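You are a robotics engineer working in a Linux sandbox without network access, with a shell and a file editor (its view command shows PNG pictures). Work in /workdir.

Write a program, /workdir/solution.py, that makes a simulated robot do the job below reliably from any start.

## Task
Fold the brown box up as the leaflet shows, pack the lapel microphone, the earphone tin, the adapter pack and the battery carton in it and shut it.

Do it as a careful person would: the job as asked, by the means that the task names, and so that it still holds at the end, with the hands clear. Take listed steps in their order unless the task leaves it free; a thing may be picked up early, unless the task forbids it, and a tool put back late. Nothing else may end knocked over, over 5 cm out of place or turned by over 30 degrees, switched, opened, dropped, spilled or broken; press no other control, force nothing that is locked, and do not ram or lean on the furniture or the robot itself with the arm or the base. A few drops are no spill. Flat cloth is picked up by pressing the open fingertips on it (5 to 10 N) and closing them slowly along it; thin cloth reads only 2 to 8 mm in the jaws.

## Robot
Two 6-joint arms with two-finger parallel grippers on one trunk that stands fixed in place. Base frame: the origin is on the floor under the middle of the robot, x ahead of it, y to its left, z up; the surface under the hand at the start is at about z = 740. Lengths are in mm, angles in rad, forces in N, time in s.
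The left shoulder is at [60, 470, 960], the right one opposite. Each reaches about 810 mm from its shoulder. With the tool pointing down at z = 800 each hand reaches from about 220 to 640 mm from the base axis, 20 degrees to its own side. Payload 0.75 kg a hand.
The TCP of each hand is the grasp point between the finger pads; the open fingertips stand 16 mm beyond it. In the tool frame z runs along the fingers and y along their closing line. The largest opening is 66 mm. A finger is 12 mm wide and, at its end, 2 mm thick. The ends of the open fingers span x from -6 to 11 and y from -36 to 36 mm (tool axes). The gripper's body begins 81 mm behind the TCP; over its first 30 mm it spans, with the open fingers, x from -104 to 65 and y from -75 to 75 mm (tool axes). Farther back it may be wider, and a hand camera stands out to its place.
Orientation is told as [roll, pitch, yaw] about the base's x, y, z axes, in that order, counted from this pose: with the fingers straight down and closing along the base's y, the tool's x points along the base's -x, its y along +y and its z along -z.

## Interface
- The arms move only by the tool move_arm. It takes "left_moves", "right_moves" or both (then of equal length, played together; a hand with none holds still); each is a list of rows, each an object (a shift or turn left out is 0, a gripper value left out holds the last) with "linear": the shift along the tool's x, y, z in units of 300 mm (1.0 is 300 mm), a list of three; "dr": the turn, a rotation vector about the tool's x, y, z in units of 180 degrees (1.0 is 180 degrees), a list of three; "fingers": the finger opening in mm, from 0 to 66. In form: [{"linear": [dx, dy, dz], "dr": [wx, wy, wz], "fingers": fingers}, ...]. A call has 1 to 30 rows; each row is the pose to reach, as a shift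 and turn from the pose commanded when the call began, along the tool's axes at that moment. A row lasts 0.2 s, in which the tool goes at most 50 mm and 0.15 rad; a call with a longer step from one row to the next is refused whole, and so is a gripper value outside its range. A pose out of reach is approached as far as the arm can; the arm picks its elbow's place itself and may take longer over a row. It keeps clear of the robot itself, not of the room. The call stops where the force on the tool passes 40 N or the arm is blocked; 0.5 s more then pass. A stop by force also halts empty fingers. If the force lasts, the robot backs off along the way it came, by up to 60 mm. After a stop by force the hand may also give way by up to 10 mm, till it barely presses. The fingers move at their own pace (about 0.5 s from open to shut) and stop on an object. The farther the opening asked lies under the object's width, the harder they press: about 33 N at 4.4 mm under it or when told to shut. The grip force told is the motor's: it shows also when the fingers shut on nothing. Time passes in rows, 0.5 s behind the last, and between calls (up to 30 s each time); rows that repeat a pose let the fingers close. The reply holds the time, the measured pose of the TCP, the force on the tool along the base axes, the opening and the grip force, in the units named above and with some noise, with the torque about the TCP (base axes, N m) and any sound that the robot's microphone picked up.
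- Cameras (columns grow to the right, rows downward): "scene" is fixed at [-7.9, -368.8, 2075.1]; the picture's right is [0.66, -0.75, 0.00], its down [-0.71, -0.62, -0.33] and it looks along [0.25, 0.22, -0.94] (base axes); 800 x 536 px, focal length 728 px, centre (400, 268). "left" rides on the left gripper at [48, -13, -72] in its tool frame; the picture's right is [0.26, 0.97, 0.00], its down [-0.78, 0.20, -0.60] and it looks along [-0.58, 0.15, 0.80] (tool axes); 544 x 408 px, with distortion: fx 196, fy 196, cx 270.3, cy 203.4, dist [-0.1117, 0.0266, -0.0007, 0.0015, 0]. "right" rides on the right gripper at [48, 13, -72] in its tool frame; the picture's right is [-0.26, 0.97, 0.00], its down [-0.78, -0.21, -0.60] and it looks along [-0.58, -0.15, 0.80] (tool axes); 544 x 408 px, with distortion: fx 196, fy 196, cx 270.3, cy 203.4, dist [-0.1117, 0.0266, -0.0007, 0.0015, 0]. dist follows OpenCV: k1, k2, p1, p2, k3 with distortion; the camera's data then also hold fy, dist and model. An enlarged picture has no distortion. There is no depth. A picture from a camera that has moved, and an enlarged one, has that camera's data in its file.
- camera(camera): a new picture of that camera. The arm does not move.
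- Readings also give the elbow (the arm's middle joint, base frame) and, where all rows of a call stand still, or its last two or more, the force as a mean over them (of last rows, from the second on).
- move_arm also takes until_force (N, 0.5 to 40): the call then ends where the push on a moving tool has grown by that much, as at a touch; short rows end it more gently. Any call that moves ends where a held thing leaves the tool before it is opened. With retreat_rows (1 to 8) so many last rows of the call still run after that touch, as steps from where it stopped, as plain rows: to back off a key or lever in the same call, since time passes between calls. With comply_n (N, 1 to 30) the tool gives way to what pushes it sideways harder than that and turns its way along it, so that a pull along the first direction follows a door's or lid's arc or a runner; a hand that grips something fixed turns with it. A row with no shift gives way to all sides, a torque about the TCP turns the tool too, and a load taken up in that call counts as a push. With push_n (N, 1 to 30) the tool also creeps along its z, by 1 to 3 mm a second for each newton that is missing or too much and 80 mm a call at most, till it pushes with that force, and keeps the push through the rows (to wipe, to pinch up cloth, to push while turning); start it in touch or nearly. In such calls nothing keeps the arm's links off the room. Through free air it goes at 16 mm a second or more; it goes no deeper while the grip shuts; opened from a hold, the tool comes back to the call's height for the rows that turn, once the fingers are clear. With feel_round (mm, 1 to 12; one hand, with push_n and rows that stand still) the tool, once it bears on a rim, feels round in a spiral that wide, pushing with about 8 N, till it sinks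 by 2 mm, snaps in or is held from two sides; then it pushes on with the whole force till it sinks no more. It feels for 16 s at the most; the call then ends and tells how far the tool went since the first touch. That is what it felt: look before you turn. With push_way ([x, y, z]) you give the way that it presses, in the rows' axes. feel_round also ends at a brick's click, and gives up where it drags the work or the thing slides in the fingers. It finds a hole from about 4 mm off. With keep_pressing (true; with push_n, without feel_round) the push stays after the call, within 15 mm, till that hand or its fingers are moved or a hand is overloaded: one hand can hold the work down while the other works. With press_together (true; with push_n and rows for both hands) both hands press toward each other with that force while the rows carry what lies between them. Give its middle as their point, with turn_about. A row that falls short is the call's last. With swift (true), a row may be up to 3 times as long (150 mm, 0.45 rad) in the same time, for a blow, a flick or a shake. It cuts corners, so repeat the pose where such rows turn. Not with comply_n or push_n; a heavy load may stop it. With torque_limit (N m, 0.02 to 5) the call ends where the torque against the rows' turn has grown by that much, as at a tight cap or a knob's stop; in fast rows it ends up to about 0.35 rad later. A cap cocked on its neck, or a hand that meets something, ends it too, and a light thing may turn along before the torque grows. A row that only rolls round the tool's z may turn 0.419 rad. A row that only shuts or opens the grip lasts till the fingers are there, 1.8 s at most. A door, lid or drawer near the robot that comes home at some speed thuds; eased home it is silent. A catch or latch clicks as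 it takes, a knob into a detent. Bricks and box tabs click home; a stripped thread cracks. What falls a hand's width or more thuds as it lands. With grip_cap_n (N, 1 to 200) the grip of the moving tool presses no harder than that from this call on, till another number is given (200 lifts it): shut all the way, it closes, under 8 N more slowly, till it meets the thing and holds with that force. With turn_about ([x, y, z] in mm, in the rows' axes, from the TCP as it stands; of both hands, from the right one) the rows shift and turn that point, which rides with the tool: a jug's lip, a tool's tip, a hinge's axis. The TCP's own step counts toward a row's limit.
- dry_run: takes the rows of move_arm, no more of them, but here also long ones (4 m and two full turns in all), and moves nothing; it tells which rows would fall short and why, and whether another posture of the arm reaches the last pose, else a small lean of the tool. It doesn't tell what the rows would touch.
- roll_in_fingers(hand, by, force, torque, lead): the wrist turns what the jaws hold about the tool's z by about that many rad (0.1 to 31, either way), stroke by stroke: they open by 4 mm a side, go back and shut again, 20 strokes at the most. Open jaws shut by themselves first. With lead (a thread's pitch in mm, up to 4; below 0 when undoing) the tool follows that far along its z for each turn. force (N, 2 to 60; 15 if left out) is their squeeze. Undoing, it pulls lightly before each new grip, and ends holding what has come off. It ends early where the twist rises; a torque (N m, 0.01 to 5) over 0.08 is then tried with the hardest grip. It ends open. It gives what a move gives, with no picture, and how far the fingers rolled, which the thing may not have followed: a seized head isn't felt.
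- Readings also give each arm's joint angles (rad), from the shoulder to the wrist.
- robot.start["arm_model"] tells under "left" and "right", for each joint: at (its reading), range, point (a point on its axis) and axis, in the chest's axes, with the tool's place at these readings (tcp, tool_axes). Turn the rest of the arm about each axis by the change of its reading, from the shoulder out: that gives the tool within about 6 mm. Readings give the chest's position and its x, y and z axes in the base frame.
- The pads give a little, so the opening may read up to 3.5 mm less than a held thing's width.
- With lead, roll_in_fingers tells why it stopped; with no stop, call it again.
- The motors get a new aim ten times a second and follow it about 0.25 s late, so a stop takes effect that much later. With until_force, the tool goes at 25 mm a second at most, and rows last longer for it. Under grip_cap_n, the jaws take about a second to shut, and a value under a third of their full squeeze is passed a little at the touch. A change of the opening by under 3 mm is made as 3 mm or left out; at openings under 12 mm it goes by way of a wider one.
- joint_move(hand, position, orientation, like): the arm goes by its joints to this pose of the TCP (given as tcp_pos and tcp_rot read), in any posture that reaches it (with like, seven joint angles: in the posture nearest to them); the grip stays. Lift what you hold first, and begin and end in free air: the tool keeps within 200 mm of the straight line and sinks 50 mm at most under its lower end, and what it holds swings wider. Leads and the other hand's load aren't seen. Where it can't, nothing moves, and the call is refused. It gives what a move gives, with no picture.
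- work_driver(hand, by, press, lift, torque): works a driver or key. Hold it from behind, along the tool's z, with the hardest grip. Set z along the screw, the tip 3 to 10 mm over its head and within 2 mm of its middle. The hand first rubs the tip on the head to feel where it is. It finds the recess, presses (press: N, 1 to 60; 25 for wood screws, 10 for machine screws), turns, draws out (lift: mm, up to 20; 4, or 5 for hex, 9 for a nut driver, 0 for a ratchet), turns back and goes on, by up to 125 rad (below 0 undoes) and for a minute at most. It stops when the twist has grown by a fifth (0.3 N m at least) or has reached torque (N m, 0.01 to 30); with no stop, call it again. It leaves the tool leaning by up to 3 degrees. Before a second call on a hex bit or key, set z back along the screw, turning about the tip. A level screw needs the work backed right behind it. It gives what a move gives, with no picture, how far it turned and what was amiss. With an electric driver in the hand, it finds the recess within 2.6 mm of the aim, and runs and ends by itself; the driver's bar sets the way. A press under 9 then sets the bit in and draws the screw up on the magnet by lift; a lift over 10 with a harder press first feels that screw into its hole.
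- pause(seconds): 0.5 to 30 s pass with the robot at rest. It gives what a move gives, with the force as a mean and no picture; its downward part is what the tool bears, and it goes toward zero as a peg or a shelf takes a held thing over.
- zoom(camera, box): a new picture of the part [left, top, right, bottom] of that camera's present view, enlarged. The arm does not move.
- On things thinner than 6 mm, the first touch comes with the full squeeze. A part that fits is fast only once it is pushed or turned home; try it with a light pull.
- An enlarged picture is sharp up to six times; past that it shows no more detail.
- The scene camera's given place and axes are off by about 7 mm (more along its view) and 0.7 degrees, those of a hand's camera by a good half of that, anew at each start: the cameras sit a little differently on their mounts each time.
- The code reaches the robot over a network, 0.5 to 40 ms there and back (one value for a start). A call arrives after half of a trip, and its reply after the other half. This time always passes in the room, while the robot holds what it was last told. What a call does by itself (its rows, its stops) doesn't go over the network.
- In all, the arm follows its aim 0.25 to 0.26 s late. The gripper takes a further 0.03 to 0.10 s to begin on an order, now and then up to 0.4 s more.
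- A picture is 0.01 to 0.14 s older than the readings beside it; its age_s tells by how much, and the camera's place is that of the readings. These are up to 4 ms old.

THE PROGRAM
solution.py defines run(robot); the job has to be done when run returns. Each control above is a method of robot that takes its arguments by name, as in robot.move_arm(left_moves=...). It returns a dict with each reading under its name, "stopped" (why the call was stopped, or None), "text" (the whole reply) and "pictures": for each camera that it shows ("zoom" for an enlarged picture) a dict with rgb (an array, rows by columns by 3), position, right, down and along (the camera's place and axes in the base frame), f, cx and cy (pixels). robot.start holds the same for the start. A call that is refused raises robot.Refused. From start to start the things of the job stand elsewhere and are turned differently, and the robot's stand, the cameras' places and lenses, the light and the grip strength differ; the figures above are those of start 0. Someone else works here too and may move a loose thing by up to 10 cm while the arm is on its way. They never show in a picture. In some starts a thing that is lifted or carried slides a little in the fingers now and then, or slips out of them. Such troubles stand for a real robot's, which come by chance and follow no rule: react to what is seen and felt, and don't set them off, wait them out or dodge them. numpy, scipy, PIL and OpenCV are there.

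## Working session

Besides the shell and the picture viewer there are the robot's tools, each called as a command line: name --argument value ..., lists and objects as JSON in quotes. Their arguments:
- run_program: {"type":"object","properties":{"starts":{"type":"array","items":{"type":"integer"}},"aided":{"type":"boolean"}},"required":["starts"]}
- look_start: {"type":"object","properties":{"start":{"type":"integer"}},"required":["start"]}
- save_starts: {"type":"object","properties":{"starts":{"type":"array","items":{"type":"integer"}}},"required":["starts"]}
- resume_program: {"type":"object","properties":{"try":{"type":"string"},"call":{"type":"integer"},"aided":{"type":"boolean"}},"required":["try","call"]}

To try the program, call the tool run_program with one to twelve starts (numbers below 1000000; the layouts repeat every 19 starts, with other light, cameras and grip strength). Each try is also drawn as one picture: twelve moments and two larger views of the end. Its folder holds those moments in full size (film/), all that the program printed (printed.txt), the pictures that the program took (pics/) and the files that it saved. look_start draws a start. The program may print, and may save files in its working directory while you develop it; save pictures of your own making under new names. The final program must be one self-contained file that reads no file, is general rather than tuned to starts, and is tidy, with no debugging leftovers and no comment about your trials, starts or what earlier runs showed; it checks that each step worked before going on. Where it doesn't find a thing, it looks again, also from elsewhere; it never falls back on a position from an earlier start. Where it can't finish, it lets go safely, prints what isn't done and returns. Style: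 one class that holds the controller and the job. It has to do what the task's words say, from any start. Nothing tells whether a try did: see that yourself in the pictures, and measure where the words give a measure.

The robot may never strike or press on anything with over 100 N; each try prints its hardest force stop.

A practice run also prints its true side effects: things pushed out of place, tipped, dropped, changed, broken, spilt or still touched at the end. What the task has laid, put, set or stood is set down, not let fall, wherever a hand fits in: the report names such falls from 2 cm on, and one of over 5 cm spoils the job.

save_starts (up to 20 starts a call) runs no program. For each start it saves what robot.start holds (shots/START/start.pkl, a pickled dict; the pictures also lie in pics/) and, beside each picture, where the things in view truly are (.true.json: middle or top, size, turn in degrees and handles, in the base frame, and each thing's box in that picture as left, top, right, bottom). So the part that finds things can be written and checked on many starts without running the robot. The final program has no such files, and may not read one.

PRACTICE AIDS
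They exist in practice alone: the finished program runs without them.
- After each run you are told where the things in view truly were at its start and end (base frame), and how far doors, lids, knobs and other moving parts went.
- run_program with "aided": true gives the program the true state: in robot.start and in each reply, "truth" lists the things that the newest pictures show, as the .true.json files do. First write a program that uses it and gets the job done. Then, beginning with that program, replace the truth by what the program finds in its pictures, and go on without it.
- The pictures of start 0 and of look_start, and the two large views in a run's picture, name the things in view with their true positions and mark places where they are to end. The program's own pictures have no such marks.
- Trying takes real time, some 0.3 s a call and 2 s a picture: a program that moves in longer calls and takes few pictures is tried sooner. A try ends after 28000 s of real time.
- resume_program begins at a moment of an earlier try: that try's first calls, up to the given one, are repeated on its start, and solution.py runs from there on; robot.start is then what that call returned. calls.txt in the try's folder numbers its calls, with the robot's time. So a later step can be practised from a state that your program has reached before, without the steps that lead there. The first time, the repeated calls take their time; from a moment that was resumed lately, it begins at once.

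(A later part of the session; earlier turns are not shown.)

View /workdir/runs/097_start1006/film.png

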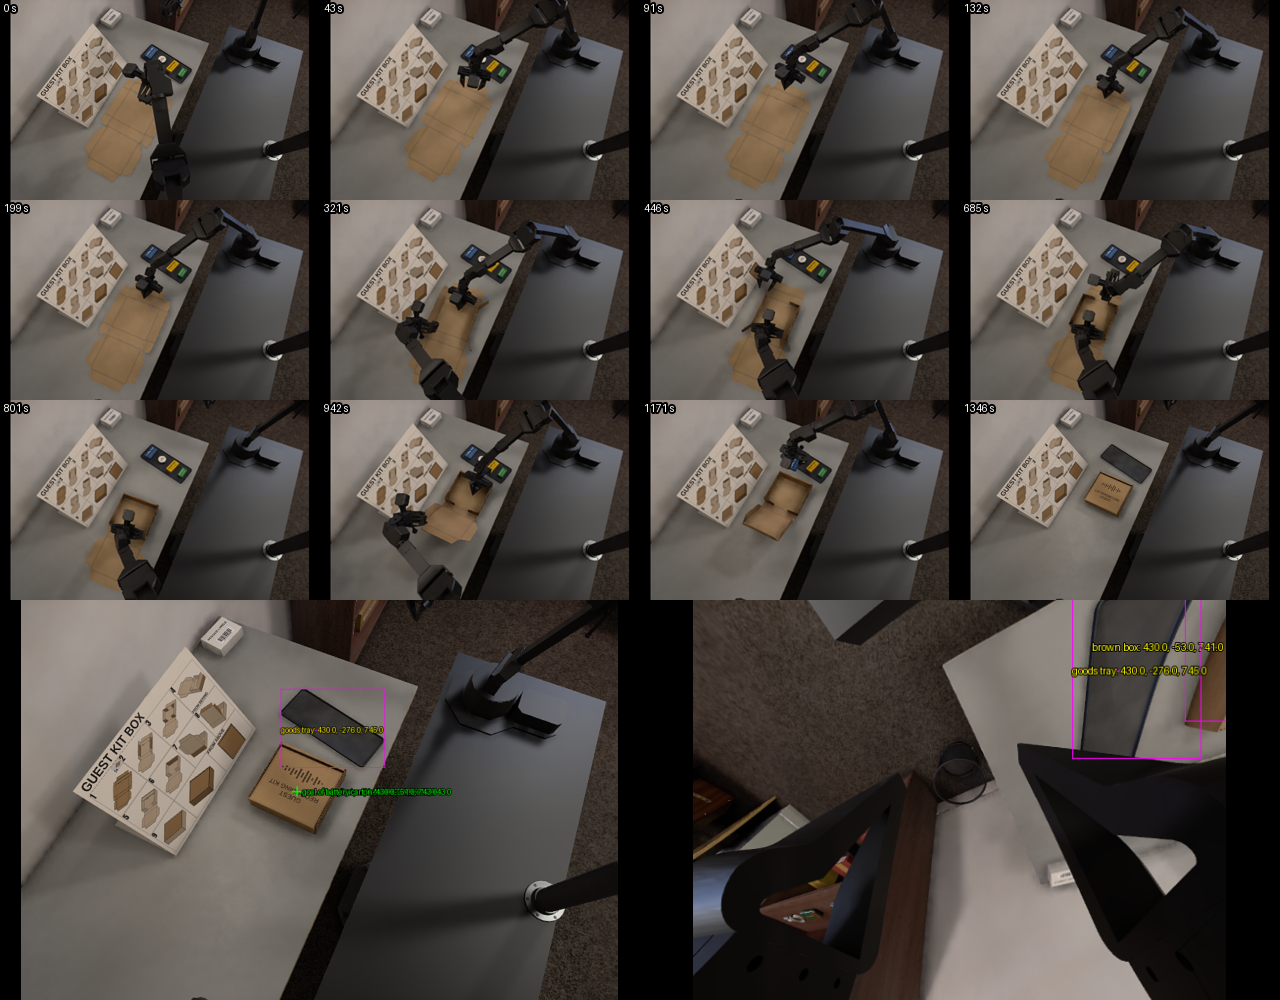

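run_program --starts '[1014,1015,1016,1017,1018,1019,1020,1021,1022,1023,1024,1025]'

```text
start 1014: the program ran to its end; ended at 1328 s after 764 calls; force stops 0; side effects: none; picture: runs/098_start1014/film.png
truly, at the start (base frame, mm): brown box middle [424.0, 44.0, 741.0], turned 14.0 degrees; lapel microphone middle [542.0, -299.0, 754.0], turned -96.0 degrees; brown box inside top [423.0, 45.0, 743.0], turned 14.0 degrees; earphone tin middle [462.0, -286.0, 754.0], turned -99.0 degrees; adapter pack middle [388.0, -274.0, 754.0], turned -102.0 degrees; battery carton middle [322.0, -263.0, 753.0], turned -95.0 degrees; goods tray middle [435.0, -282.0, 745.0], turned -99.0 degrees; brown box left side middle [306.0, 15.0, 741.0], turned to 0.0 degrees (shut 90.0, open 0.0); brown box left back ear middle [279.0, 127.0, 741.0], turned to 0.0 degrees (shut 90.0, open 0.0); brown box left front ear middle [334.0, -99.0, 741.0], turned to -0.0 degrees (shut 90.0, open 0.0); brown box back wall middle [396.0, 157.0, 741.0], turned to -0.0 degrees (shut 90.0, open 0.0); brown box inner wall middle [464.0, -123.0, 741.0], turned to 0.0 degrees (shut 90.0, open 0.0); brown box front wall middle [451.0, -69.0, 741.0], turned to -0.0 degrees (shut 90.0, open 0.0); brown box wall top middle [458.0, -96.0, 741.0], turned to -0.0 degrees (shut 90.0, open 0.0); brown box left lid wing middle [261.0, 241.0, 741.0], turned to 0.0 degrees (shut 90.0, open 0.0); brown box lid middle [370.0, 264.0, 741.0], turned to 0.0 degrees (shut 90.0, open 0.0)
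truly, at the end (base frame, mm): brown box middle [439.0, -52.0, 741.0], turned 1.0 degrees; lapel microphone middle [474.0, -80.0, 753.0], turned -90.0 degrees; brown box inside top [439.0, -50.0, 743.0], turned 1.0 degrees; goods tray middle [435.0, -282.0, 745.0], turned -99.0 degrees
truly, parts that move: brown box left side turns from 90 (shut) to 0 (open) degrees: 0 at the start, 0 to 154.4 on the way, 89.9 at the end; brown box left back ear turns from 90 (shut) to 0 (open) degrees: 0 at the start, -57.4 to 146.7 on the way, 89.4 at the end; brown box left front ear turns from 90 (shut) to 0 (open) degrees: -0 at the start, -57.4 to 144.5 on the way, 89.6 at the end; brown box back wall turns from 90 (shut) to 0 (open) degrees: -0 at the start, -0.2 to 90.5 on the way, 87.6 at the end; brown box inner wall turns from 90 (shut) to 0 (open) degrees: 0 at the start, 0 to 99.1 on the way, 96.6 at the end; brown box front wall turns from 90 (shut) to 0 (open) degrees: -0 at the start, -0.2 to 90.6 on the way, 89.5 at the end; brown box wall top turns from 90 (shut) to 0 (open) degrees: -0 at the start, -0 to 98.2 on the way, 82.5 at the end; brown box left lid wing turns from 90 (shut) to 0 (open) degrees: 0 at the start, 0 to 152.6 on the way, 90.6 at the end
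Backing off: stopped in row 5 (right hand): the held thing left the tool; the commanded pose is now the measured one
The box is folded, packed and shut.

start 1015: the program ran to its end; ended at 1307 s after 739 calls; force stops 0; side effects: none; picture: runs/098_start1015/film.png
truly, at the start (base frame, mm): brown box middle [461.0, 8.0, 741.0], turned -3.0 degrees; lapel microphone middle [584.0, -334.0, 754.0], turned -99.0 degrees; brown box inside top [461.0, 10.0, 743.0], turned -3.0 degrees; earphone tin middle [505.0, -317.0, 754.0], turned -102.0 degrees; adapter pack middle [431.0, -301.0, 754.0], turned -105.0 degrees; battery carton middle [366.0, -287.0, 753.0], turned -98.0 degrees; brown box left side middle [340.0, 15.0, 741.0], turned to 0.0 degrees (shut 90.0, open 0.0); brown box left front ear middle [334.0, -103.0, 741.0], turned to -0.0 degrees (shut 90.0, open 0.0); goods tray middle [478.0, -311.0, 745.0], turned -102.0 degrees; brown box left back ear middle [346.0, 130.0, 741.0], turned to 0.0 degrees (shut 90.0, open 0.0); brown box front wall middle [455.0, -108.0, 741.0], turned to -0.0 degrees (shut 90.0, open 0.0); brown box wall top middle [453.0, -136.0, 741.0], turned to -0.0 degrees (shut 90.0, open 0.0); brown box back wall middle [467.0, 125.0, 741.0], turned to -0.0 degrees (shut 90.0, open 0.0); brown box inner wall middle [452.0, -163.0, 741.0], turned to 0.0 degrees (shut 90.0, open 0.0); brown box left lid wing middle [362.0, 244.0, 741.0], turned to 0.0 degrees (shut 90.0, open 0.0); brown box right front ear middle [575.0, -115.0, 741.0], turned to -0.0 degrees (shut 90.0, open 0.0)
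truly, at the end (base frame, mm): brown box middle [427.0, -45.0, 741.0], turned 1.0 degrees; brown box inside top [427.0, -44.0, 743.0], turned 1.0 degrees; goods tray middle [478.0, -311.0, 745.0], turned -102.0 degrees
truly, parts that move: brown box left side turns from 90 (shut) to 0 (open) degrees: 0 at the start, 0 to 158.9 on the way, 89.7 at the end; brown box left front ear turns from 90 (shut) to 0 (open) degrees: -0 at the start, -72.1 to 143.2 on the way, 89.6 at the end; brown box left back ear turns from 90 (shut) to 0 (open) degrees: 0 at the start, -72.1 to 144.4 on the way, 89.4 at the end; brown box front wall turns from 90 (shut) to 0 (open) degrees: -0 at the start, -0.3 to 90.7 on the way, 89.5 at the end; brown box wall top turns from 90 (shut) to 0 (open) degrees: -0 at the start, -0 to 97.9 on the way, 81.2 at the end; brown box back wall turns from 90 (shut) to 0 (open) degrees: -0 at the start, -0 to 90.5 on the way, 87.5 at the end; brown box inner wall turns from 90 (shut) to 0 (open) degrees: 0 at the start, -0.3 to 108.8 on the way, 97.8 at the end; brown box left lid wing turns from 90 (shut) to 0 (open) degrees: 0 at the start, 0 to 152.5 on the way, 90.6 at the end
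The box is folded, packed and shut.

start 1016: the program ran to its end; ended at 1321 s after 747 calls; force stops 1, the hardest at 40 N; side effects: none; picture: runs/098_start1016/film.png
truly, at the start (base frame, mm): brown box middle [476.0, 38.0, 741.0], turned 6.0 degrees; lapel microphone middle [539.0, -254.0, 754.0], turned -83.0 degrees; brown box inside top [476.0, 40.0, 743.0], turned 6.0 degrees; earphone tin middle [458.0, -260.0, 754.0], turned -86.0 degrees; adapter pack middle [383.0, -266.0, 754.0], turned -89.0 degrees; battery carton middle [317.0, -271.0, 753.0], turned -82.0 degrees; goods tray middle [431.0, -262.0, 745.0], turned -86.0 degrees; brown box left front ear middle [368.0, -91.0, 741.0], turned to -0.0 degrees (shut 90.0, open 0.0); brown box left side middle [355.0, 25.0, 741.0], turned to 0.0 degrees (shut 90.0, open 0.0); brown box inner wall middle [494.0, -132.0, 741.0], turned to 0.0 degrees (shut 90.0, open 0.0); brown box left back ear middle [343.0, 140.0, 741.0], turned to 0.0 degrees (shut 90.0, open 0.0); brown box wall top middle [491.0, -105.0, 741.0], turned to -0.0 degrees (shut 90.0, open 0.0); brown box front wall middle [488.0, -77.0, 741.0], turned to -0.0 degrees (shut 90.0, open 0.0); brown box back wall middle [463.0, 154.0, 741.0], turned to -0.0 degrees (shut 90.0, open 0.0); brown box left lid wing middle [341.0, 256.0, 741.0], turned to 0.0 degrees (shut 90.0, open 0.0); brown box right front ear middle [609.0, -65.0, 741.0], turned to -0.0 degrees (shut 90.0, open 0.0)
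truly, at the end (base frame, mm): brown box middle [426.0, -49.0, 741.0], turned 1.0 degrees; lapel microphone middle [459.0, -78.0, 753.0], turned -89.0 degrees; brown box inside top [426.0, -47.0, 743.0], turned 1.0 degrees; goods tray middle [431.0, -262.0, 745.0], turned -86.0 degrees
truly, parts that move: brown box left front ear turns from 90 (shut) to 0 (open) degrees: -0 at the start, -68.4 to 146.8 on the way, 89.6 at the end; brown box left side turns from 90 (shut) to 0 (open) degrees: 0 at the start, 0 to 157.8 on the way, 89.1 at the end; brown box inner wall turns from 90 (shut) to 0 (open) degrees: 0 at the start, -0.1 to 100 on the way, 96.4 at the end; brown box left back ear turns from 90 (shut) to 0 (open) degrees: 0 at the start, -68.3 to 147.1 on the way, 89.5 at the end; brown box wall top turns from 90 (shut) to 0 (open) degrees: -0 at the start, -0 to 97.4 on the way, 82.7 at the end; brown box front wall turns from 90 (shut) to 0 (open) degrees: -0 at the start, -0.3 to 90.7 on the way, 89.5 at the end; brown box back wall turns from 90 (shut) to 0 (open) degrees: -0 at the start, -0.1 to 90.5 on the way, 87.5 at the end; brown box left lid wing turns from 90 (shut) to 0 (open) degrees: 0 at the start, 0 to 151 on the way, 89.7 at the end
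Backing off: stopped in row 1 (left hand): the force on the tool passed its limit at 40 N (the readings are from after the stop); the commanded pose is now the measured one
Backing off: the jaws have missed the adapter pack
The box is folded, packed and shut.

start 1017: the program ran to its end; ended at 1339 s after 768 calls; force stops 1, the hardest at 40 N; side effects: none; picture: runs/098_start1017/film.png
truly, at the start (base frame, mm): brown box middle [467.0, 3.0, 741.0], turned 6.0 degrees; lapel microphone middle [480.0, -278.0, 754.0], turned -89.0 degrees; brown box inside top [467.0, 4.0, 743.0], turned 6.0 degrees; earphone tin middle [400.0, -275.0, 754.0], turned -92.0 degrees; adapter pack middle [325.0, -271.0, 754.0], turned -95.0 degrees; battery carton middle [258.0, -268.0, 753.0], turned -88.0 degrees; brown box left side middle [346.0, -10.0, 741.0], turned to 0.0 degrees (shut 90.0, open 0.0); brown box left back ear middle [335.0, 106.0, 741.0], turned to 0.0 degrees (shut 90.0, open 0.0); brown box left front ear middle [358.0, -126.0, 741.0], turned to -0.0 degrees (shut 90.0, open 0.0); goods tray middle [373.0, -273.0, 745.0], turned -92.0 degrees; brown box back wall middle [455.0, 118.0, 741.0], turned to -0.0 degrees (shut 90.0, open 0.0); brown box front wall middle [479.0, -113.0, 741.0], turned to -0.0 degrees (shut 90.0, open 0.0); brown box left lid wing middle [333.0, 221.0, 741.0], turned to 0.0 degrees (shut 90.0, open 0.0); brown box wall top middle [481.0, -141.0, 741.0], turned to -0.0 degrees (shut 90.0, open 0.0); brown box inner wall middle [484.0, -168.0, 741.0], turned to 0.0 degrees (shut 90.0, open 0.0); brown box lid middle [444.0, 229.0, 741.0], turned to 0.0 degrees (shut 90.0, open 0.0)
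truly, at the end (base frame, mm): brown box middle [429.0, -54.0, 741.0], turned 1.0 degrees; brown box inside top [429.0, -53.0, 743.0], turned 1.0 degrees; goods tray middle [373.0, -273.0, 745.0], turned -92.0 degrees
truly, parts that move: brown box left side turns from 90 (shut) to 0 (open) degrees: 0 at the start, 0 to 158.6 on the way, 89.9 at the end; brown box left back ear turns from 90 (shut) to 0 (open) degrees: 0 at the start, -70.6 to 145.6 on the way, 89.4 at the end; brown box left front ear turns from 90 (shut) to 0 (open) degrees: -0 at the start, -70.7 to 145.3 on the way, 89.6 at the end; brown box back wall turns from 90 (shut) to 0 (open) degrees: -0 at the start, -0.2 to 90.5 on the way, 87.5 at the end; brown box front wall turns from 90 (shut) to 0 (open) degrees: -0 at the start, -0.3 to 90.8 on the way, 89.5 at the end; brown box left lid wing turns from 90 (shut) to 0 (open) degrees: 0 at the start, 0 to 152.1 on the way, 90.4 at the end; brown box wall top turns from 90 (shut) to 0 (open) degrees: -0 at the start, -0.3 to 98.3 on the way, 79.8 at the end; brown box inner wall turns from 90 (shut) to 0 (open) degrees: 0 at the start, 0 to 109.4 on the way, 99.3 at the end
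Backing off: stopped in row 2 (left hand): the force on the tool passed its limit at 40 N (the readings are from after the stop); the commanded pose is now the measured one
The box is folded, packed and shut.

start 1018: the program ran to its end; ended at 1275 s after 713 calls; force stops 0; side effects: none; picture: runs/098_start1018/film.png
truly, at the start (base frame, mm): brown box middle [405.0, 19.0, 741.0], turned -3.0 degrees; lapel microphone middle [550.0, -258.0, 754.0], turned -76.0 degrees; brown box inside top [405.0, 21.0, 743.0], turned -3.0 degrees; earphone tin middle [471.0, -274.0, 754.0], turned -79.0 degrees; adapter pack middle [397.0, -289.0, 754.0], turned -82.0 degrees; battery carton middle [332.0, -302.0, 753.0], turned -75.0 degrees; brown box left side middle [284.0, 25.0, 741.0], turned to 0.0 degrees (shut 90.0, open 0.0); brown box left front ear middle [278.0, -92.0, 741.0], turned to -0.0 degrees (shut 90.0, open 0.0); goods tray middle [444.0, -280.0, 745.0], turned -79.0 degrees; brown box front wall middle [399.0, -97.0, 741.0], turned to -0.0 degrees (shut 90.0, open 0.0); brown box left back ear middle [290.0, 141.0, 741.0], turned to 0.0 degrees (shut 90.0, open 0.0); brown box wall top middle [397.0, -125.0, 741.0], turned to -0.0 degrees (shut 90.0, open 0.0); brown box inner wall middle [395.0, -152.0, 741.0], turned to 0.0 degrees (shut 90.0, open 0.0); brown box back wall middle [411.0, 135.0, 741.0], turned to -0.0 degrees (shut 90.0, open 0.0); brown box right side middle [526.0, 12.0, 741.0], turned to 0.0 degrees (shut 90.0, open 0.0); brown box right front ear middle [519.0, -105.0, 741.0], turned to -0.0 degrees (shut 90.0, open 0.0)
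truly, at the end (base frame, mm): brown box middle [433.0, -54.0, 741.0], turned 1.0 degrees; lapel microphone middle [469.0, -78.0, 753.0], turned -88.0 degrees; brown box inside top [433.0, -52.0, 743.0], turned 1.0 degrees; goods tray middle [444.0, -280.0, 745.0], turned -79.0 degrees
truly, parts that move: brown box left side turns from 90 (shut) to 0 (open) degrees: 0 at the start, 0 to 159.2 on the way, 90.6 at the end; brown box left front ear turns from 90 (shut) to 0 (open) degrees: -0 at the start, -73.3 to 143.7 on the way, 89.6 at the end; brown box front wall turns from 90 (shut) to 0 (open) degrees: -0 at the start, -0.3 to 90.7 on the way, 89.5 at the end; brown box left back ear turns from 90 (shut) to 0 (open) degrees: 0 at the start, -73.3 to 146 on the way, 89.5 at the end; brown box wall top turns from 90 (shut) to 0 (open) degrees: -0 at the start, -0.1 to 98 on the way, 82.6 at the end; brown box inner wall turns from 90 (shut) to 0 (open) degrees: 0 at the start, -0.3 to 100.2 on the way, 97.6 at the end; brown box back wall turns from 90 (shut) to 0 (open) degrees: -0 at the start, -0.3 to 90.5 on the way, 87.5 at the end; brown box right side turns from 90 (shut) to 0 (open) degrees: 0 at the start, 0 to 158.8 on the way, 90.1 at the end
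The box is folded, packed and shut.

start 1019: the program ran to its end; ended at 1224 s after 691 calls; force stops 0; side effects: none; picture: runs/098_start1019/film.png
truly, at the start (base frame, mm): brown box middle [471.0, 11.0, 741.0], turned 7.0 degrees; lapel microphone middle [641.0, -275.0, 754.0], turned -93.0 degrees; brown box inside top [471.0, 12.0, 743.0], turned 7.0 degrees; earphone tin middle [560.0, -267.0, 754.0], turned -96.0 degrees; adapter pack middle [486.0, -259.0, 754.0], turned -99.0 degrees; battery carton middle [419.0, -253.0, 753.0], turned -92.0 degrees; brown box left side middle [351.0, -3.0, 741.0], turned to -0.0 degrees (shut 90.0, open 0.0); brown box left back ear middle [337.0, 112.0, 741.0], turned to 0.0 degrees (shut 90.0, open 0.0); brown box left front ear middle [364.0, -120.0, 741.0], turned to -0.0 degrees (shut 90.0, open 0.0); brown box back wall middle [458.0, 126.0, 741.0], turned to -0.0 degrees (shut 90.0, open 0.0); brown box left lid wing middle [334.0, 227.0, 741.0], turned to 0.0 degrees (shut 90.0, open 0.0); goods tray middle [533.0, -264.0, 745.0], turned -96.0 degrees; brown box front wall middle [484.0, -105.0, 741.0], turned to -0.0 degrees (shut 90.0, open 0.0); brown box inner wall middle [491.0, -160.0, 741.0], turned to 0.0 degrees (shut 90.0, open 0.0); brown box wall top middle [488.0, -132.0, 741.0], turned to -0.0 degrees (shut 90.0, open 0.0); brown box lid middle [445.0, 236.0, 741.0], turned to -0.0 degrees (shut 90.0, open 0.0)
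truly, at the end (base frame, mm): brown box middle [430.0, -53.0, 741.0], turned -1.0 degrees; lapel microphone middle [463.0, -79.0, 753.0], turned -90.0 degrees; brown box inside top [430.0, -51.0, 743.0], turned -1.0 degrees; goods tray middle [533.0, -264.0, 745.0], turned -96.0 degrees
truly, parts that move: brown box left side turns from 90 (shut) to 0 (open) degrees: -0 at the start, -0 to 157.3 on the way, 89.4 at the end; brown box left back ear turns from 90 (shut) to 0 (open) degrees: 0 at the start, -67.4 to 147.1 on the way, 89.4 at the end; brown box left front ear turns from 90 (shut) to 0 (open) degrees: -0 at the start, -67.4 to 144.3 on the way, 89.6 at the end; brown box back wall turns from 90 (shut) to 0 (open) degrees: -0 at the start, -0.1 to 90.5 on the way, 87.5 at the end; brown box left lid wing turns from 90 (shut) to 0 (open) degrees: 0 at the start, 0 to 151.6 on the way, 90.1 at the end; brown box front wall turns from 90 (shut) to 0 (open) degrees: -0 at the start, -0.3 to 90.6 on the way, 89.5 at the end; brown box inner wall turns from 90 (shut) to 0 (open) degrees: 0 at the start, -0.3 to 109.3 on the way, 98.1 at the end; brown box wall top turns from 90 (shut) to 0 (open) degrees: -0 at the start, -0.7 to 97.8 on the way, 81 at the end
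The box is folded, packed and shut.

start 1020: the program ran to its end; ended at 1336 s after 769 calls; force stops 0; side effects: none; picture: runs/098_start1020/film.png
truly, at the start (base frame, mm): brown box middle [376.0, 34.0, 741.0], turned -8.0 degrees; lapel microphone middle [494.0, -279.0, 754.0], turned -89.0 degrees; brown box inside top [376.0, 35.0, 743.0], turned -8.0 degrees; earphone tin middle [413.0, -276.0, 754.0], turned -92.0 degrees; adapter pack middle [339.0, -274.0, 754.0], turned -95.0 degrees; battery carton middle [272.0, -271.0, 753.0], turned -88.0 degrees; goods tray middle [386.0, -275.0, 745.0], turned -92.0 degrees; brown box left side middle [256.0, 51.0, 741.0], turned to 0.0 degrees (shut 90.0, open 0.0); brown box left front ear middle [239.0, -65.0, 741.0], turned to -0.0 degrees (shut 90.0, open 0.0); brown box inner wall middle [351.0, -136.0, 741.0], turned to 0.0 degrees (shut 90.0, open 0.0); brown box front wall middle [359.0, -81.0, 741.0], turned to -0.0 degrees (shut 90.0, open 0.0); brown box wall top middle [355.0, -109.0, 741.0], turned to -0.0 degrees (shut 90.0, open 0.0); brown box left back ear middle [272.0, 166.0, 741.0], turned to 0.0 degrees (shut 90.0, open 0.0); brown box right front ear middle [479.0, -100.0, 741.0], turned to -0.0 degrees (shut 90.0, open 0.0); brown box back wall middle [392.0, 149.0, 741.0], turned to -0.0 degrees (shut 90.0, open 0.0); brown box right side middle [495.0, 17.0, 741.0], turned to 0.0 degrees (shut 90.0, open 0.0)
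truly, at the end (base frame, mm): brown box middle [429.0, -51.0, 741.0], turned 1.0 degrees; brown box inside top [429.0, -50.0, 743.0], turned 1.0 degrees; goods tray middle [387.0, -275.0, 745.0], turned -92.0 degrees
truly, parts that move: brown box left side turns from 90 (shut) to 0 (open) degrees: 0 at the start, 0 to 157.6 on the way, 89.6 at the end; brown box left front ear turns from 90 (shut) to 0 (open) degrees: -0 at the start, -68.1 to 145.6 on the way, 89.6 at the end; brown box inner wall turns from 90 (shut) to 0 (open) degrees: 0 at the start, -0.2 to 109.3 on the way, 98.1 at the end; brown box front wall turns from 90 (shut) to 0 (open) degrees: -0 at the start, -0.2 to 90.9 on the way, 89.5 at the end; brown box wall top turns from 90 (shut) to 0 (open) degrees: -0 at the start, -0 to 98 on the way, 81 at the end; brown box left back ear turns from 90 (shut) to 0 (open) degrees: 0 at the start, -68 to 145.6 on the way, 89.4 at the end; brown box right front ear turns from 90 (shut) to 0 (open) degrees: -0 at the start, -72.3 to 147.8 on the way, 89.6 at the end; brown box back wall turns from 90 (shut) to 0 (open) degrees: -0 at the start, -0.6 to 90.5 on the way, 87.5 at the end
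Backing off: stopped in row 6 (right hand): the held thing left the tool; the commanded pose is now the measured one
The box is folded, packed and shut.

start 1021: the program ran to its end; ended at 1247 s after 718 calls; force stops 0; side effects: none; picture: runs/098_start1021/film.png
truly, at the start (base frame, mm): brown box middle [427.0, 28.0, 741.0], turned -6.0 degrees; lapel microphone middle [560.0, -266.0, 754.0], turned -80.0 degrees; brown box inside top [427.0, 30.0, 743.0], turned -6.0 degrees; earphone tin middle [480.0, -276.0, 754.0], turned -83.0 degrees; adapter pack middle [405.0, -284.0, 754.0], turned -86.0 degrees; battery carton middle [339.0, -292.0, 753.0], turned -79.0 degrees; goods tray middle [453.0, -279.0, 745.0], turned -83.0 degrees; brown box inner wall middle [408.0, -142.0, 741.0], turned to 0.0 degrees (shut 90.0, open 0.0); brown box wall top middle [411.0, -115.0, 741.0], turned to -0.0 degrees (shut 90.0, open 0.0); brown box front wall middle [414.0, -87.0, 741.0], turned to -0.0 degrees (shut 90.0, open 0.0); brown box left front ear middle [294.0, -75.0, 741.0], turned to -0.0 degrees (shut 90.0, open 0.0); brown box left side middle [307.0, 42.0, 741.0], turned to 0.0 degrees (shut 90.0, open 0.0); brown box right front ear middle [534.0, -102.0, 741.0], turned to -0.0 degrees (shut 90.0, open 0.0); brown box left back ear middle [320.0, 157.0, 741.0], turned to 0.0 degrees (shut 90.0, open 0.0); brown box back wall middle [440.0, 144.0, 741.0], turned to -0.0 degrees (shut 90.0, open 0.0); brown box right side middle [548.0, 14.0, 741.0], turned to 0.0 degrees (shut 90.0, open 0.0)
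truly, at the end (base frame, mm): brown box middle [434.0, -53.0, 741.0], turned 2.0 degrees; lapel microphone middle [467.0, -81.0, 753.0], turned -88.0 degrees; brown box inside top [434.0, -51.0, 743.0], turned 2.0 degrees; goods tray middle [453.0, -279.0, 745.0], turned -83.0 degrees
truly, parts that move: brown box inner wall turns from 90 (shut) to 0 (open) degrees: 0 at the start, -0.3 to 109.1 on the way, 96.4 at the end; brown box wall top turns from 90 (shut) to 0 (open) degrees: -0 at the start, -0 to 98.3 on the way, 82.7 at the end; brown box front wall turns from 90 (shut) to 0 (open) degrees: -0 at the start, -0.3 to 90.7 on the way, 89.5 at the end; brown box left front ear turns from 90 (shut) to 0 (open) degrees: -0 at the start, -69.6 to 145.3 on the way, 89.6 at the end; brown box left side turns from 90 (shut) to 0 (open) degrees: 0 at the start, 0 to 158.1 on the way, 89.1 at the end; brown box right front ear turns from 90 (shut) to 0 (open) degrees: -0 at the start, -70.9 to 144.3 on the way, 89.6 at the end; brown box left back ear turns from 90 (shut) to 0 (open) degrees: 0 at the start, -69.6 to 146.4 on the way, 89.5 at the end; brown box back wall turns from 90 (shut) to 0 (open) degrees: -0 at the start, -0.6 to 90.5 on the way, 87.5 at the end
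The box is folded, packed and shut.

start 1022: the program ran to its end; ended at 1235 s after 699 calls; force stops 0; side effects: none; picture: runs/098_start1022/film.png
truly, at the start (base frame, mm): brown box middle [466.0, 5.0, 741.0], turned 2.0 degrees; lapel microphone middle [535.0, -276.0, 754.0], turned -93.0 degrees; brown box inside top [466.0, 7.0, 743.0], turned 2.0 degrees; earphone tin middle [454.0, -267.0, 754.0], turned -96.0 degrees; adapter pack middle [380.0, -260.0, 754.0], turned -99.0 degrees; battery carton middle [313.0, -253.0, 753.0], turned -92.0 degrees; brown box left side middle [345.0, 2.0, 741.0], turned to 0.0 degrees (shut 90.0, open 0.0); brown box left back ear middle [342.0, 117.0, 741.0], turned to 0.0 degrees (shut 90.0, open 0.0); brown box back wall middle [463.0, 121.0, 741.0], turned to -0.0 degrees (shut 90.0, open 0.0); brown box left front ear middle [348.0, -116.0, 741.0], turned to -0.0 degrees (shut 90.0, open 0.0); goods tray middle [427.0, -265.0, 745.0], turned -96.0 degrees; brown box front wall middle [469.0, -111.0, 741.0], turned to -0.0 degrees (shut 90.0, open 0.0); brown box left lid wing middle [348.0, 232.0, 741.0], turned to 0.0 degrees (shut 90.0, open 0.0); brown box wall top middle [470.0, -139.0, 741.0], turned to -0.0 degrees (shut 90.0, open 0.0); brown box lid middle [460.0, 232.0, 741.0], turned to 0.0 degrees (shut 90.0, open 0.0); brown box inner wall middle [470.0, -167.0, 741.0], turned to 0.0 degrees (shut 90.0, open 0.0)
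truly, at the end (base frame, mm): brown box middle [425.0, -52.0, 741.0], turned 1.0 degrees; lapel microphone middle [462.0, -78.0, 753.0], turned -89.0 degrees; brown box inside top [425.0, -51.0, 743.0], turned 1.0 degrees; goods tray middle [427.0, -265.0, 745.0], turned -96.0 degrees
truly, parts that move: brown box left side turns from 90 (shut) to 0 (open) degrees: 0 at the start, 0 to 157.7 on the way, 89.9 at the end; brown box left back ear turns from 90 (shut) to 0 (open) degrees: 0 at the start, -68.1 to 147.3 on the way, 89.4 at the end; brown box back wall turns from 90 (shut) to 0 (open) degrees: -0 at the start, -0 to 90.5 on the way, 87.5 at the end; brown box left front ear turns from 90 (shut) to 0 (open) degrees: -0 at the start, -68.1 to 142.4 on the way, 89.6 at the end; brown box front wall turns from 90 (shut) to 0 (open) degrees: -0 at the start, -0.2 to 91.3 on the way, 89.5 at the end; brown box left lid wing turns from 90 (shut) to 0 (open) degrees: 0 at the start, 0 to 151.4 on the way, 90 at the end; brown box wall top turns from 90 (shut) to 0 (open) degrees: -0 at the start, -0 to 98.4 on the way, 81.7 at the end; brown box lid turns from 90 (shut) to 0 (open) degrees: 0 at the start, -2.7 to 93.7 on the way, 93.7 at the end
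The box is folded, packed and shut.

start 1023: the program ran to its end; ended at 1346 s after 772 calls; force stops 0; side effects: none; picture: runs/098_start1023/film.png
truly, at the start (base frame, mm): brown box middle [407.0, -3.0, 741.0], turned 0.0 degrees; lapel microphone middle [562.0, -301.0, 754.0], turned -80.0 degrees; brown box inside top [407.0, -1.0, 743.0], turned 0.0 degrees; earphone tin middle [481.0, -311.0, 754.0], turned -83.0 degrees; adapter pack middle [407.0, -321.0, 754.0], turned -86.0 degrees; battery carton middle [341.0, -329.0, 753.0], turned -79.0 degrees; brown box left side middle [286.0, -4.0, 741.0], turned to 0.0 degrees (shut 90.0, open 0.0); brown box left back ear middle [285.0, 112.0, 741.0], turned to 0.0 degrees (shut 90.0, open 0.0); brown box back wall middle [406.0, 113.0, 741.0], turned to -0.0 degrees (shut 90.0, open 0.0); brown box front wall middle [408.0, -119.0, 741.0], turned to -0.0 degrees (shut 90.0, open 0.0); brown box left front ear middle [287.0, -121.0, 741.0], turned to -0.0 degrees (shut 90.0, open 0.0); brown box right side middle [528.0, -2.0, 741.0], turned to 0.0 degrees (shut 90.0, open 0.0); brown box wall top middle [408.0, -147.0, 741.0], turned to -0.0 degrees (shut 90.0, open 0.0); brown box right back ear middle [527.0, 114.0, 741.0], turned to 0.0 degrees (shut 90.0, open 0.0); brown box lid middle [405.0, 224.0, 741.0], turned to 0.0 degrees (shut 90.0, open 0.0); brown box left lid wing middle [294.0, 227.0, 741.0], turned to 0.0 degrees (shut 90.0, open 0.0)
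truly, at the end (base frame, mm): brown box middle [428.0, -48.0, 741.0], turned 1.0 degrees; lapel microphone middle [463.0, -73.0, 753.0], turned -89.0 degrees; brown box inside top [428.0, -47.0, 743.0], turned 1.0 degrees; goods tray middle [455.0, -314.0, 745.0], turned -83.0 degrees
truly, parts that move: brown box left side turns from 90 (shut) to 0 (open) degrees: 0 at the start, 0 to 158.6 on the way, 89.5 at the end; brown box left back ear turns from 90 (shut) to 0 (open) degrees: 0 at the start, -71.5 to 147.1 on the way, 89.4 at the end; brown box back wall turns from 90 (shut) to 0 (open) degrees: -0 at the start, -0.5 to 90.5 on the way, 87.5 at the end; brown box front wall turns from 90 (shut) to 0 (open) degrees: -0 at the start, -0.2 to 90.8 on the way, 89.5 at the end; brown box left front ear turns from 90 (shut) to 0 (open) degrees: -0 at the start, -71.5 to 144.3 on the way, 89.6 at the end; brown box right side turns from 90 (shut) to 0 (open) degrees: 0 at the start, 0 to 155.5 on the way, 89.9 at the end; brown box wall top turns from 90 (shut) to 0 (open) degrees: -0 at the start, -0 to 98 on the way, 82 at the end; brown box right back ear turns from 90 (shut) to 0 (open) degrees: 0 at the start, -53.8 to 145.2 on the way, 89.4 at the end
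Backing off: the jaws have missed the adapter pack
The box is folded, packed and shut.

start 1024: the program ran to its end; ended at 971 s after 541 calls; force stops 0; side effects: none; picture: runs/098_start1024/film.png
truly, at the start (base frame, mm): brown box middle [439.0, 42.0, 741.0], turned -3.0 degrees; lapel microphone middle [587.0, -248.0, 754.0], turned -81.0 degrees; brown box inside top [439.0, 44.0, 743.0], turned -3.0 degrees; earphone tin middle [507.0, -257.0, 754.0], turned -84.0 degrees; adapter pack middle [432.0, -266.0, 754.0], turned -87.0 degrees; battery carton middle [366.0, -273.0, 753.0], turned -80.0 degrees; goods tray middle [480.0, -260.0, 745.0], turned -84.0 degrees; brown box left side middle [318.0, 48.0, 741.0], turned to 0.0 degrees (shut 90.0, open 0.0); brown box left back ear middle [324.0, 164.0, 741.0], turned to 0.0 degrees (shut 90.0, open 0.0); brown box inner wall middle [430.0, -129.0, 741.0], turned to 0.0 degrees (shut 90.0, open 0.0); brown box back wall middle [445.0, 158.0, 741.0], turned to -0.0 degrees (shut 90.0, open 0.0); brown box left front ear middle [312.0, -69.0, 741.0], turned to -0.0 degrees (shut 90.0, open 0.0); brown box front wall middle [433.0, -74.0, 741.0], turned to -0.0 degrees (shut 90.0, open 0.0); brown box wall top middle [431.0, -102.0, 741.0], turned to -0.0 degrees (shut 90.0, open 0.0); brown box right front ear middle [553.0, -81.0, 741.0], turned to -0.0 degrees (shut 90.0, open 0.0); brown box right side middle [560.0, 36.0, 741.0], turned to 0.0 degrees (shut 90.0, open 0.0)
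truly, at the end (base frame, mm): brown box middle [428.0, -104.0, 741.0], turned 0.0 degrees; lapel microphone middle [587.0, -249.0, 754.0], turned -81.0 degrees; brown box inside top [428.0, -102.0, 743.0], turned 0.0 degrees; earphone tin middle [507.0, -258.0, 754.0], turned -84.0 degrees; adapter pack middle [432.0, -266.0, 754.0], turned -87.0 degrees; battery carton middle [366.0, -274.0, 753.0], turned -80.0 degrees; brown box lid flap middle [428.0, 201.0, 856.0], turned to 1.2 degrees (shut 90.0, open 0.0); goods tray middle [480.0, -261.0, 745.0], turned -84.0 degrees; brown box wall top middle [428.0, -192.0, 791.0], turned to 81.4 degrees (shut 90.0, open 0.0); brown box front wall middle [428.0, -196.0, 766.0], turned to 89.5 degrees (shut 90.0, open 0.0); brown box inner wall middle [428.0, -189.0, 767.0], turned to 97.7 degrees (shut 90.0, open 0.0)
truly, parts that move: brown box left side turns from 90 (shut) to 0 (open) degrees: 0 at the start, 0 to 150.5 on the way, 88.9 at the end; brown box left back ear turns from 90 (shut) to 0 (open) degrees: 0 at the start, -44 to 146.1 on the way, 86.5 at the end; brown box inner wall turns from 90 (shut) to 0 (open) degrees: 0 at the start, -0.2 to 109.7 on the way, 97.7 at the end; brown box back wall turns from 90 (shut) to 0 (open) degrees: -0 at the start, -0 to 71.3 on the way, 28.8 at the end; brown box left front ear turns from 90 (shut) to 0 (open) degrees: -0 at the start, -44 to 147.2 on the way, 89.6 at the end; brown box front wall turns from 90 (shut) to 0 (open) degrees: -0 at the start, -0.2 to 90.9 on the way, 89.5 at the end; brown box wall top turns from 90 (shut) to 0 (open) degrees: -0 at the start, -0.1 to 97.5 on the way, 81.4 at the end; brown box right front ear turns from 90 (shut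) to 0 (open) degrees: -0 at the start, -61 to 144.8 on the way, 89.6 at the end
Backing off: out of reach
Backing off: the box has moved
Stopped: raising the back wall didn't work. Not done: raising the back wall; folding the lid's wings and flap; packing the goods; shutting the lid.

start 1025: the program ran to its end; ended at 1561 s after 901 calls; force stops 4, the hardest at 52 N; side effects: none; picture: runs/098_start1025/film.png
truly, at the start (base frame, mm): brown box middle [449.0, 56.0, 741.0], turned -4.0 degrees; lapel microphone middle [535.0, -300.0, 754.0], turned -100.0 degrees; brown box inside top [449.0, 58.0, 743.0], turned -4.0 degrees; earphone tin middle [456.0, -282.0, 754.0], turned -103.0 degrees; adapter pack middle [383.0, -265.0, 754.0], turned -106.0 degrees; battery carton middle [318.0, -250.0, 753.0], turned -99.0 degrees; brown box left side middle [328.0, 64.0, 741.0], turned to 0.0 degrees (shut 90.0, open 0.0); brown box left front ear middle [321.0, -53.0, 741.0], turned to -0.0 degrees (shut 90.0, open 0.0); brown box front wall middle [442.0, -60.0, 741.0], turned to -0.0 degrees (shut 90.0, open 0.0); brown box wall top middle [440.0, -88.0, 741.0], turned to -0.0 degrees (shut 90.0, open 0.0); brown box left back ear middle [336.0, 179.0, 741.0], turned to 0.0 degrees (shut 90.0, open 0.0); brown box inner wall middle [438.0, -115.0, 741.0], turned to 0.0 degrees (shut 90.0, open 0.0); brown box back wall middle [457.0, 172.0, 741.0], turned to -0.0 degrees (shut 90.0, open 0.0); goods tray middle [430.0, -276.0, 745.0], turned -103.0 degrees; brown box right side middle [570.0, 49.0, 741.0], turned to 0.0 degrees (shut 90.0, open 0.0); brown box right front ear middle [563.0, -69.0, 741.0], turned to -0.0 degrees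 (shut 90.0, open 0.0)
truly, at the end (base frame, mm): brown box middle [437.0, -56.0, 742.0], turned -2.0 degrees; brown box inside top [437.0, -55.0, 743.0], turned -2.0 degrees; goods tray middle [430.0, -276.0, 745.0], turned -103.0 degrees
truly, parts that move: brown box left side turns from 90 (shut) to 0 (open) degrees: 0 at the start, 0 to 158 on the way, 89.8 at the end; brown box left front ear turns from 90 (shut) to 0 (open) degrees: -0 at the start, -68.8 to 144.3 on the way, 89.6 at the end; brown box front wall turns from 90 (shut) to 0 (open) degrees: -0 at the start, -0.3 to 90.6 on the way, 89.4 at the end; brown box wall top turns from 90 (shut) to 0 (open) degrees: -0 at the start, -0 to 97.6 on the way, 95 at the end; brown box left back ear turns from 90 (shut) to 0 (open) degrees: 0 at the start, -68.8 to 145.8 on the way, 89.3 at the end; brown box inner wall turns from 90 (shut) to 0 (open) degrees: 0 at the start, -0.3 to 109.3 on the way, 84.1 at the end; brown box back wall turns from 90 (shut) to 0 (open) degrees: -0 at the start, -0.1 to 90.5 on the way, 86.2 at the end; brown box right side turns from 90 (shut) to 0 (open) degrees: 0 at the start, 0 to 154.8 on the way, 89.8 at the end
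Backing off: stopped in row 2 (right hand): the force on the tool passed its limit at 52 N (the readings are from after the stop); the commanded pose is now the measured one
Backing off: stopped in row 1 (right hand): the force on the tool passed its limit at 40 N (the readings are from after the stop); the commanded pose is now the measured one
Backing off: stopped in row 1 (right hand): the force on the tool passed its limit at 45 N (the readings are from after the stop); the commanded pose is now the measured one
Backing off: stopped in row 1 (right hand): the force on the tool passed its limit at 42 N (the readings are from after the stop); the commanded pose is now the measured one
Stopped: shutting the lid didn't work. Not done: shutting the lid.
```

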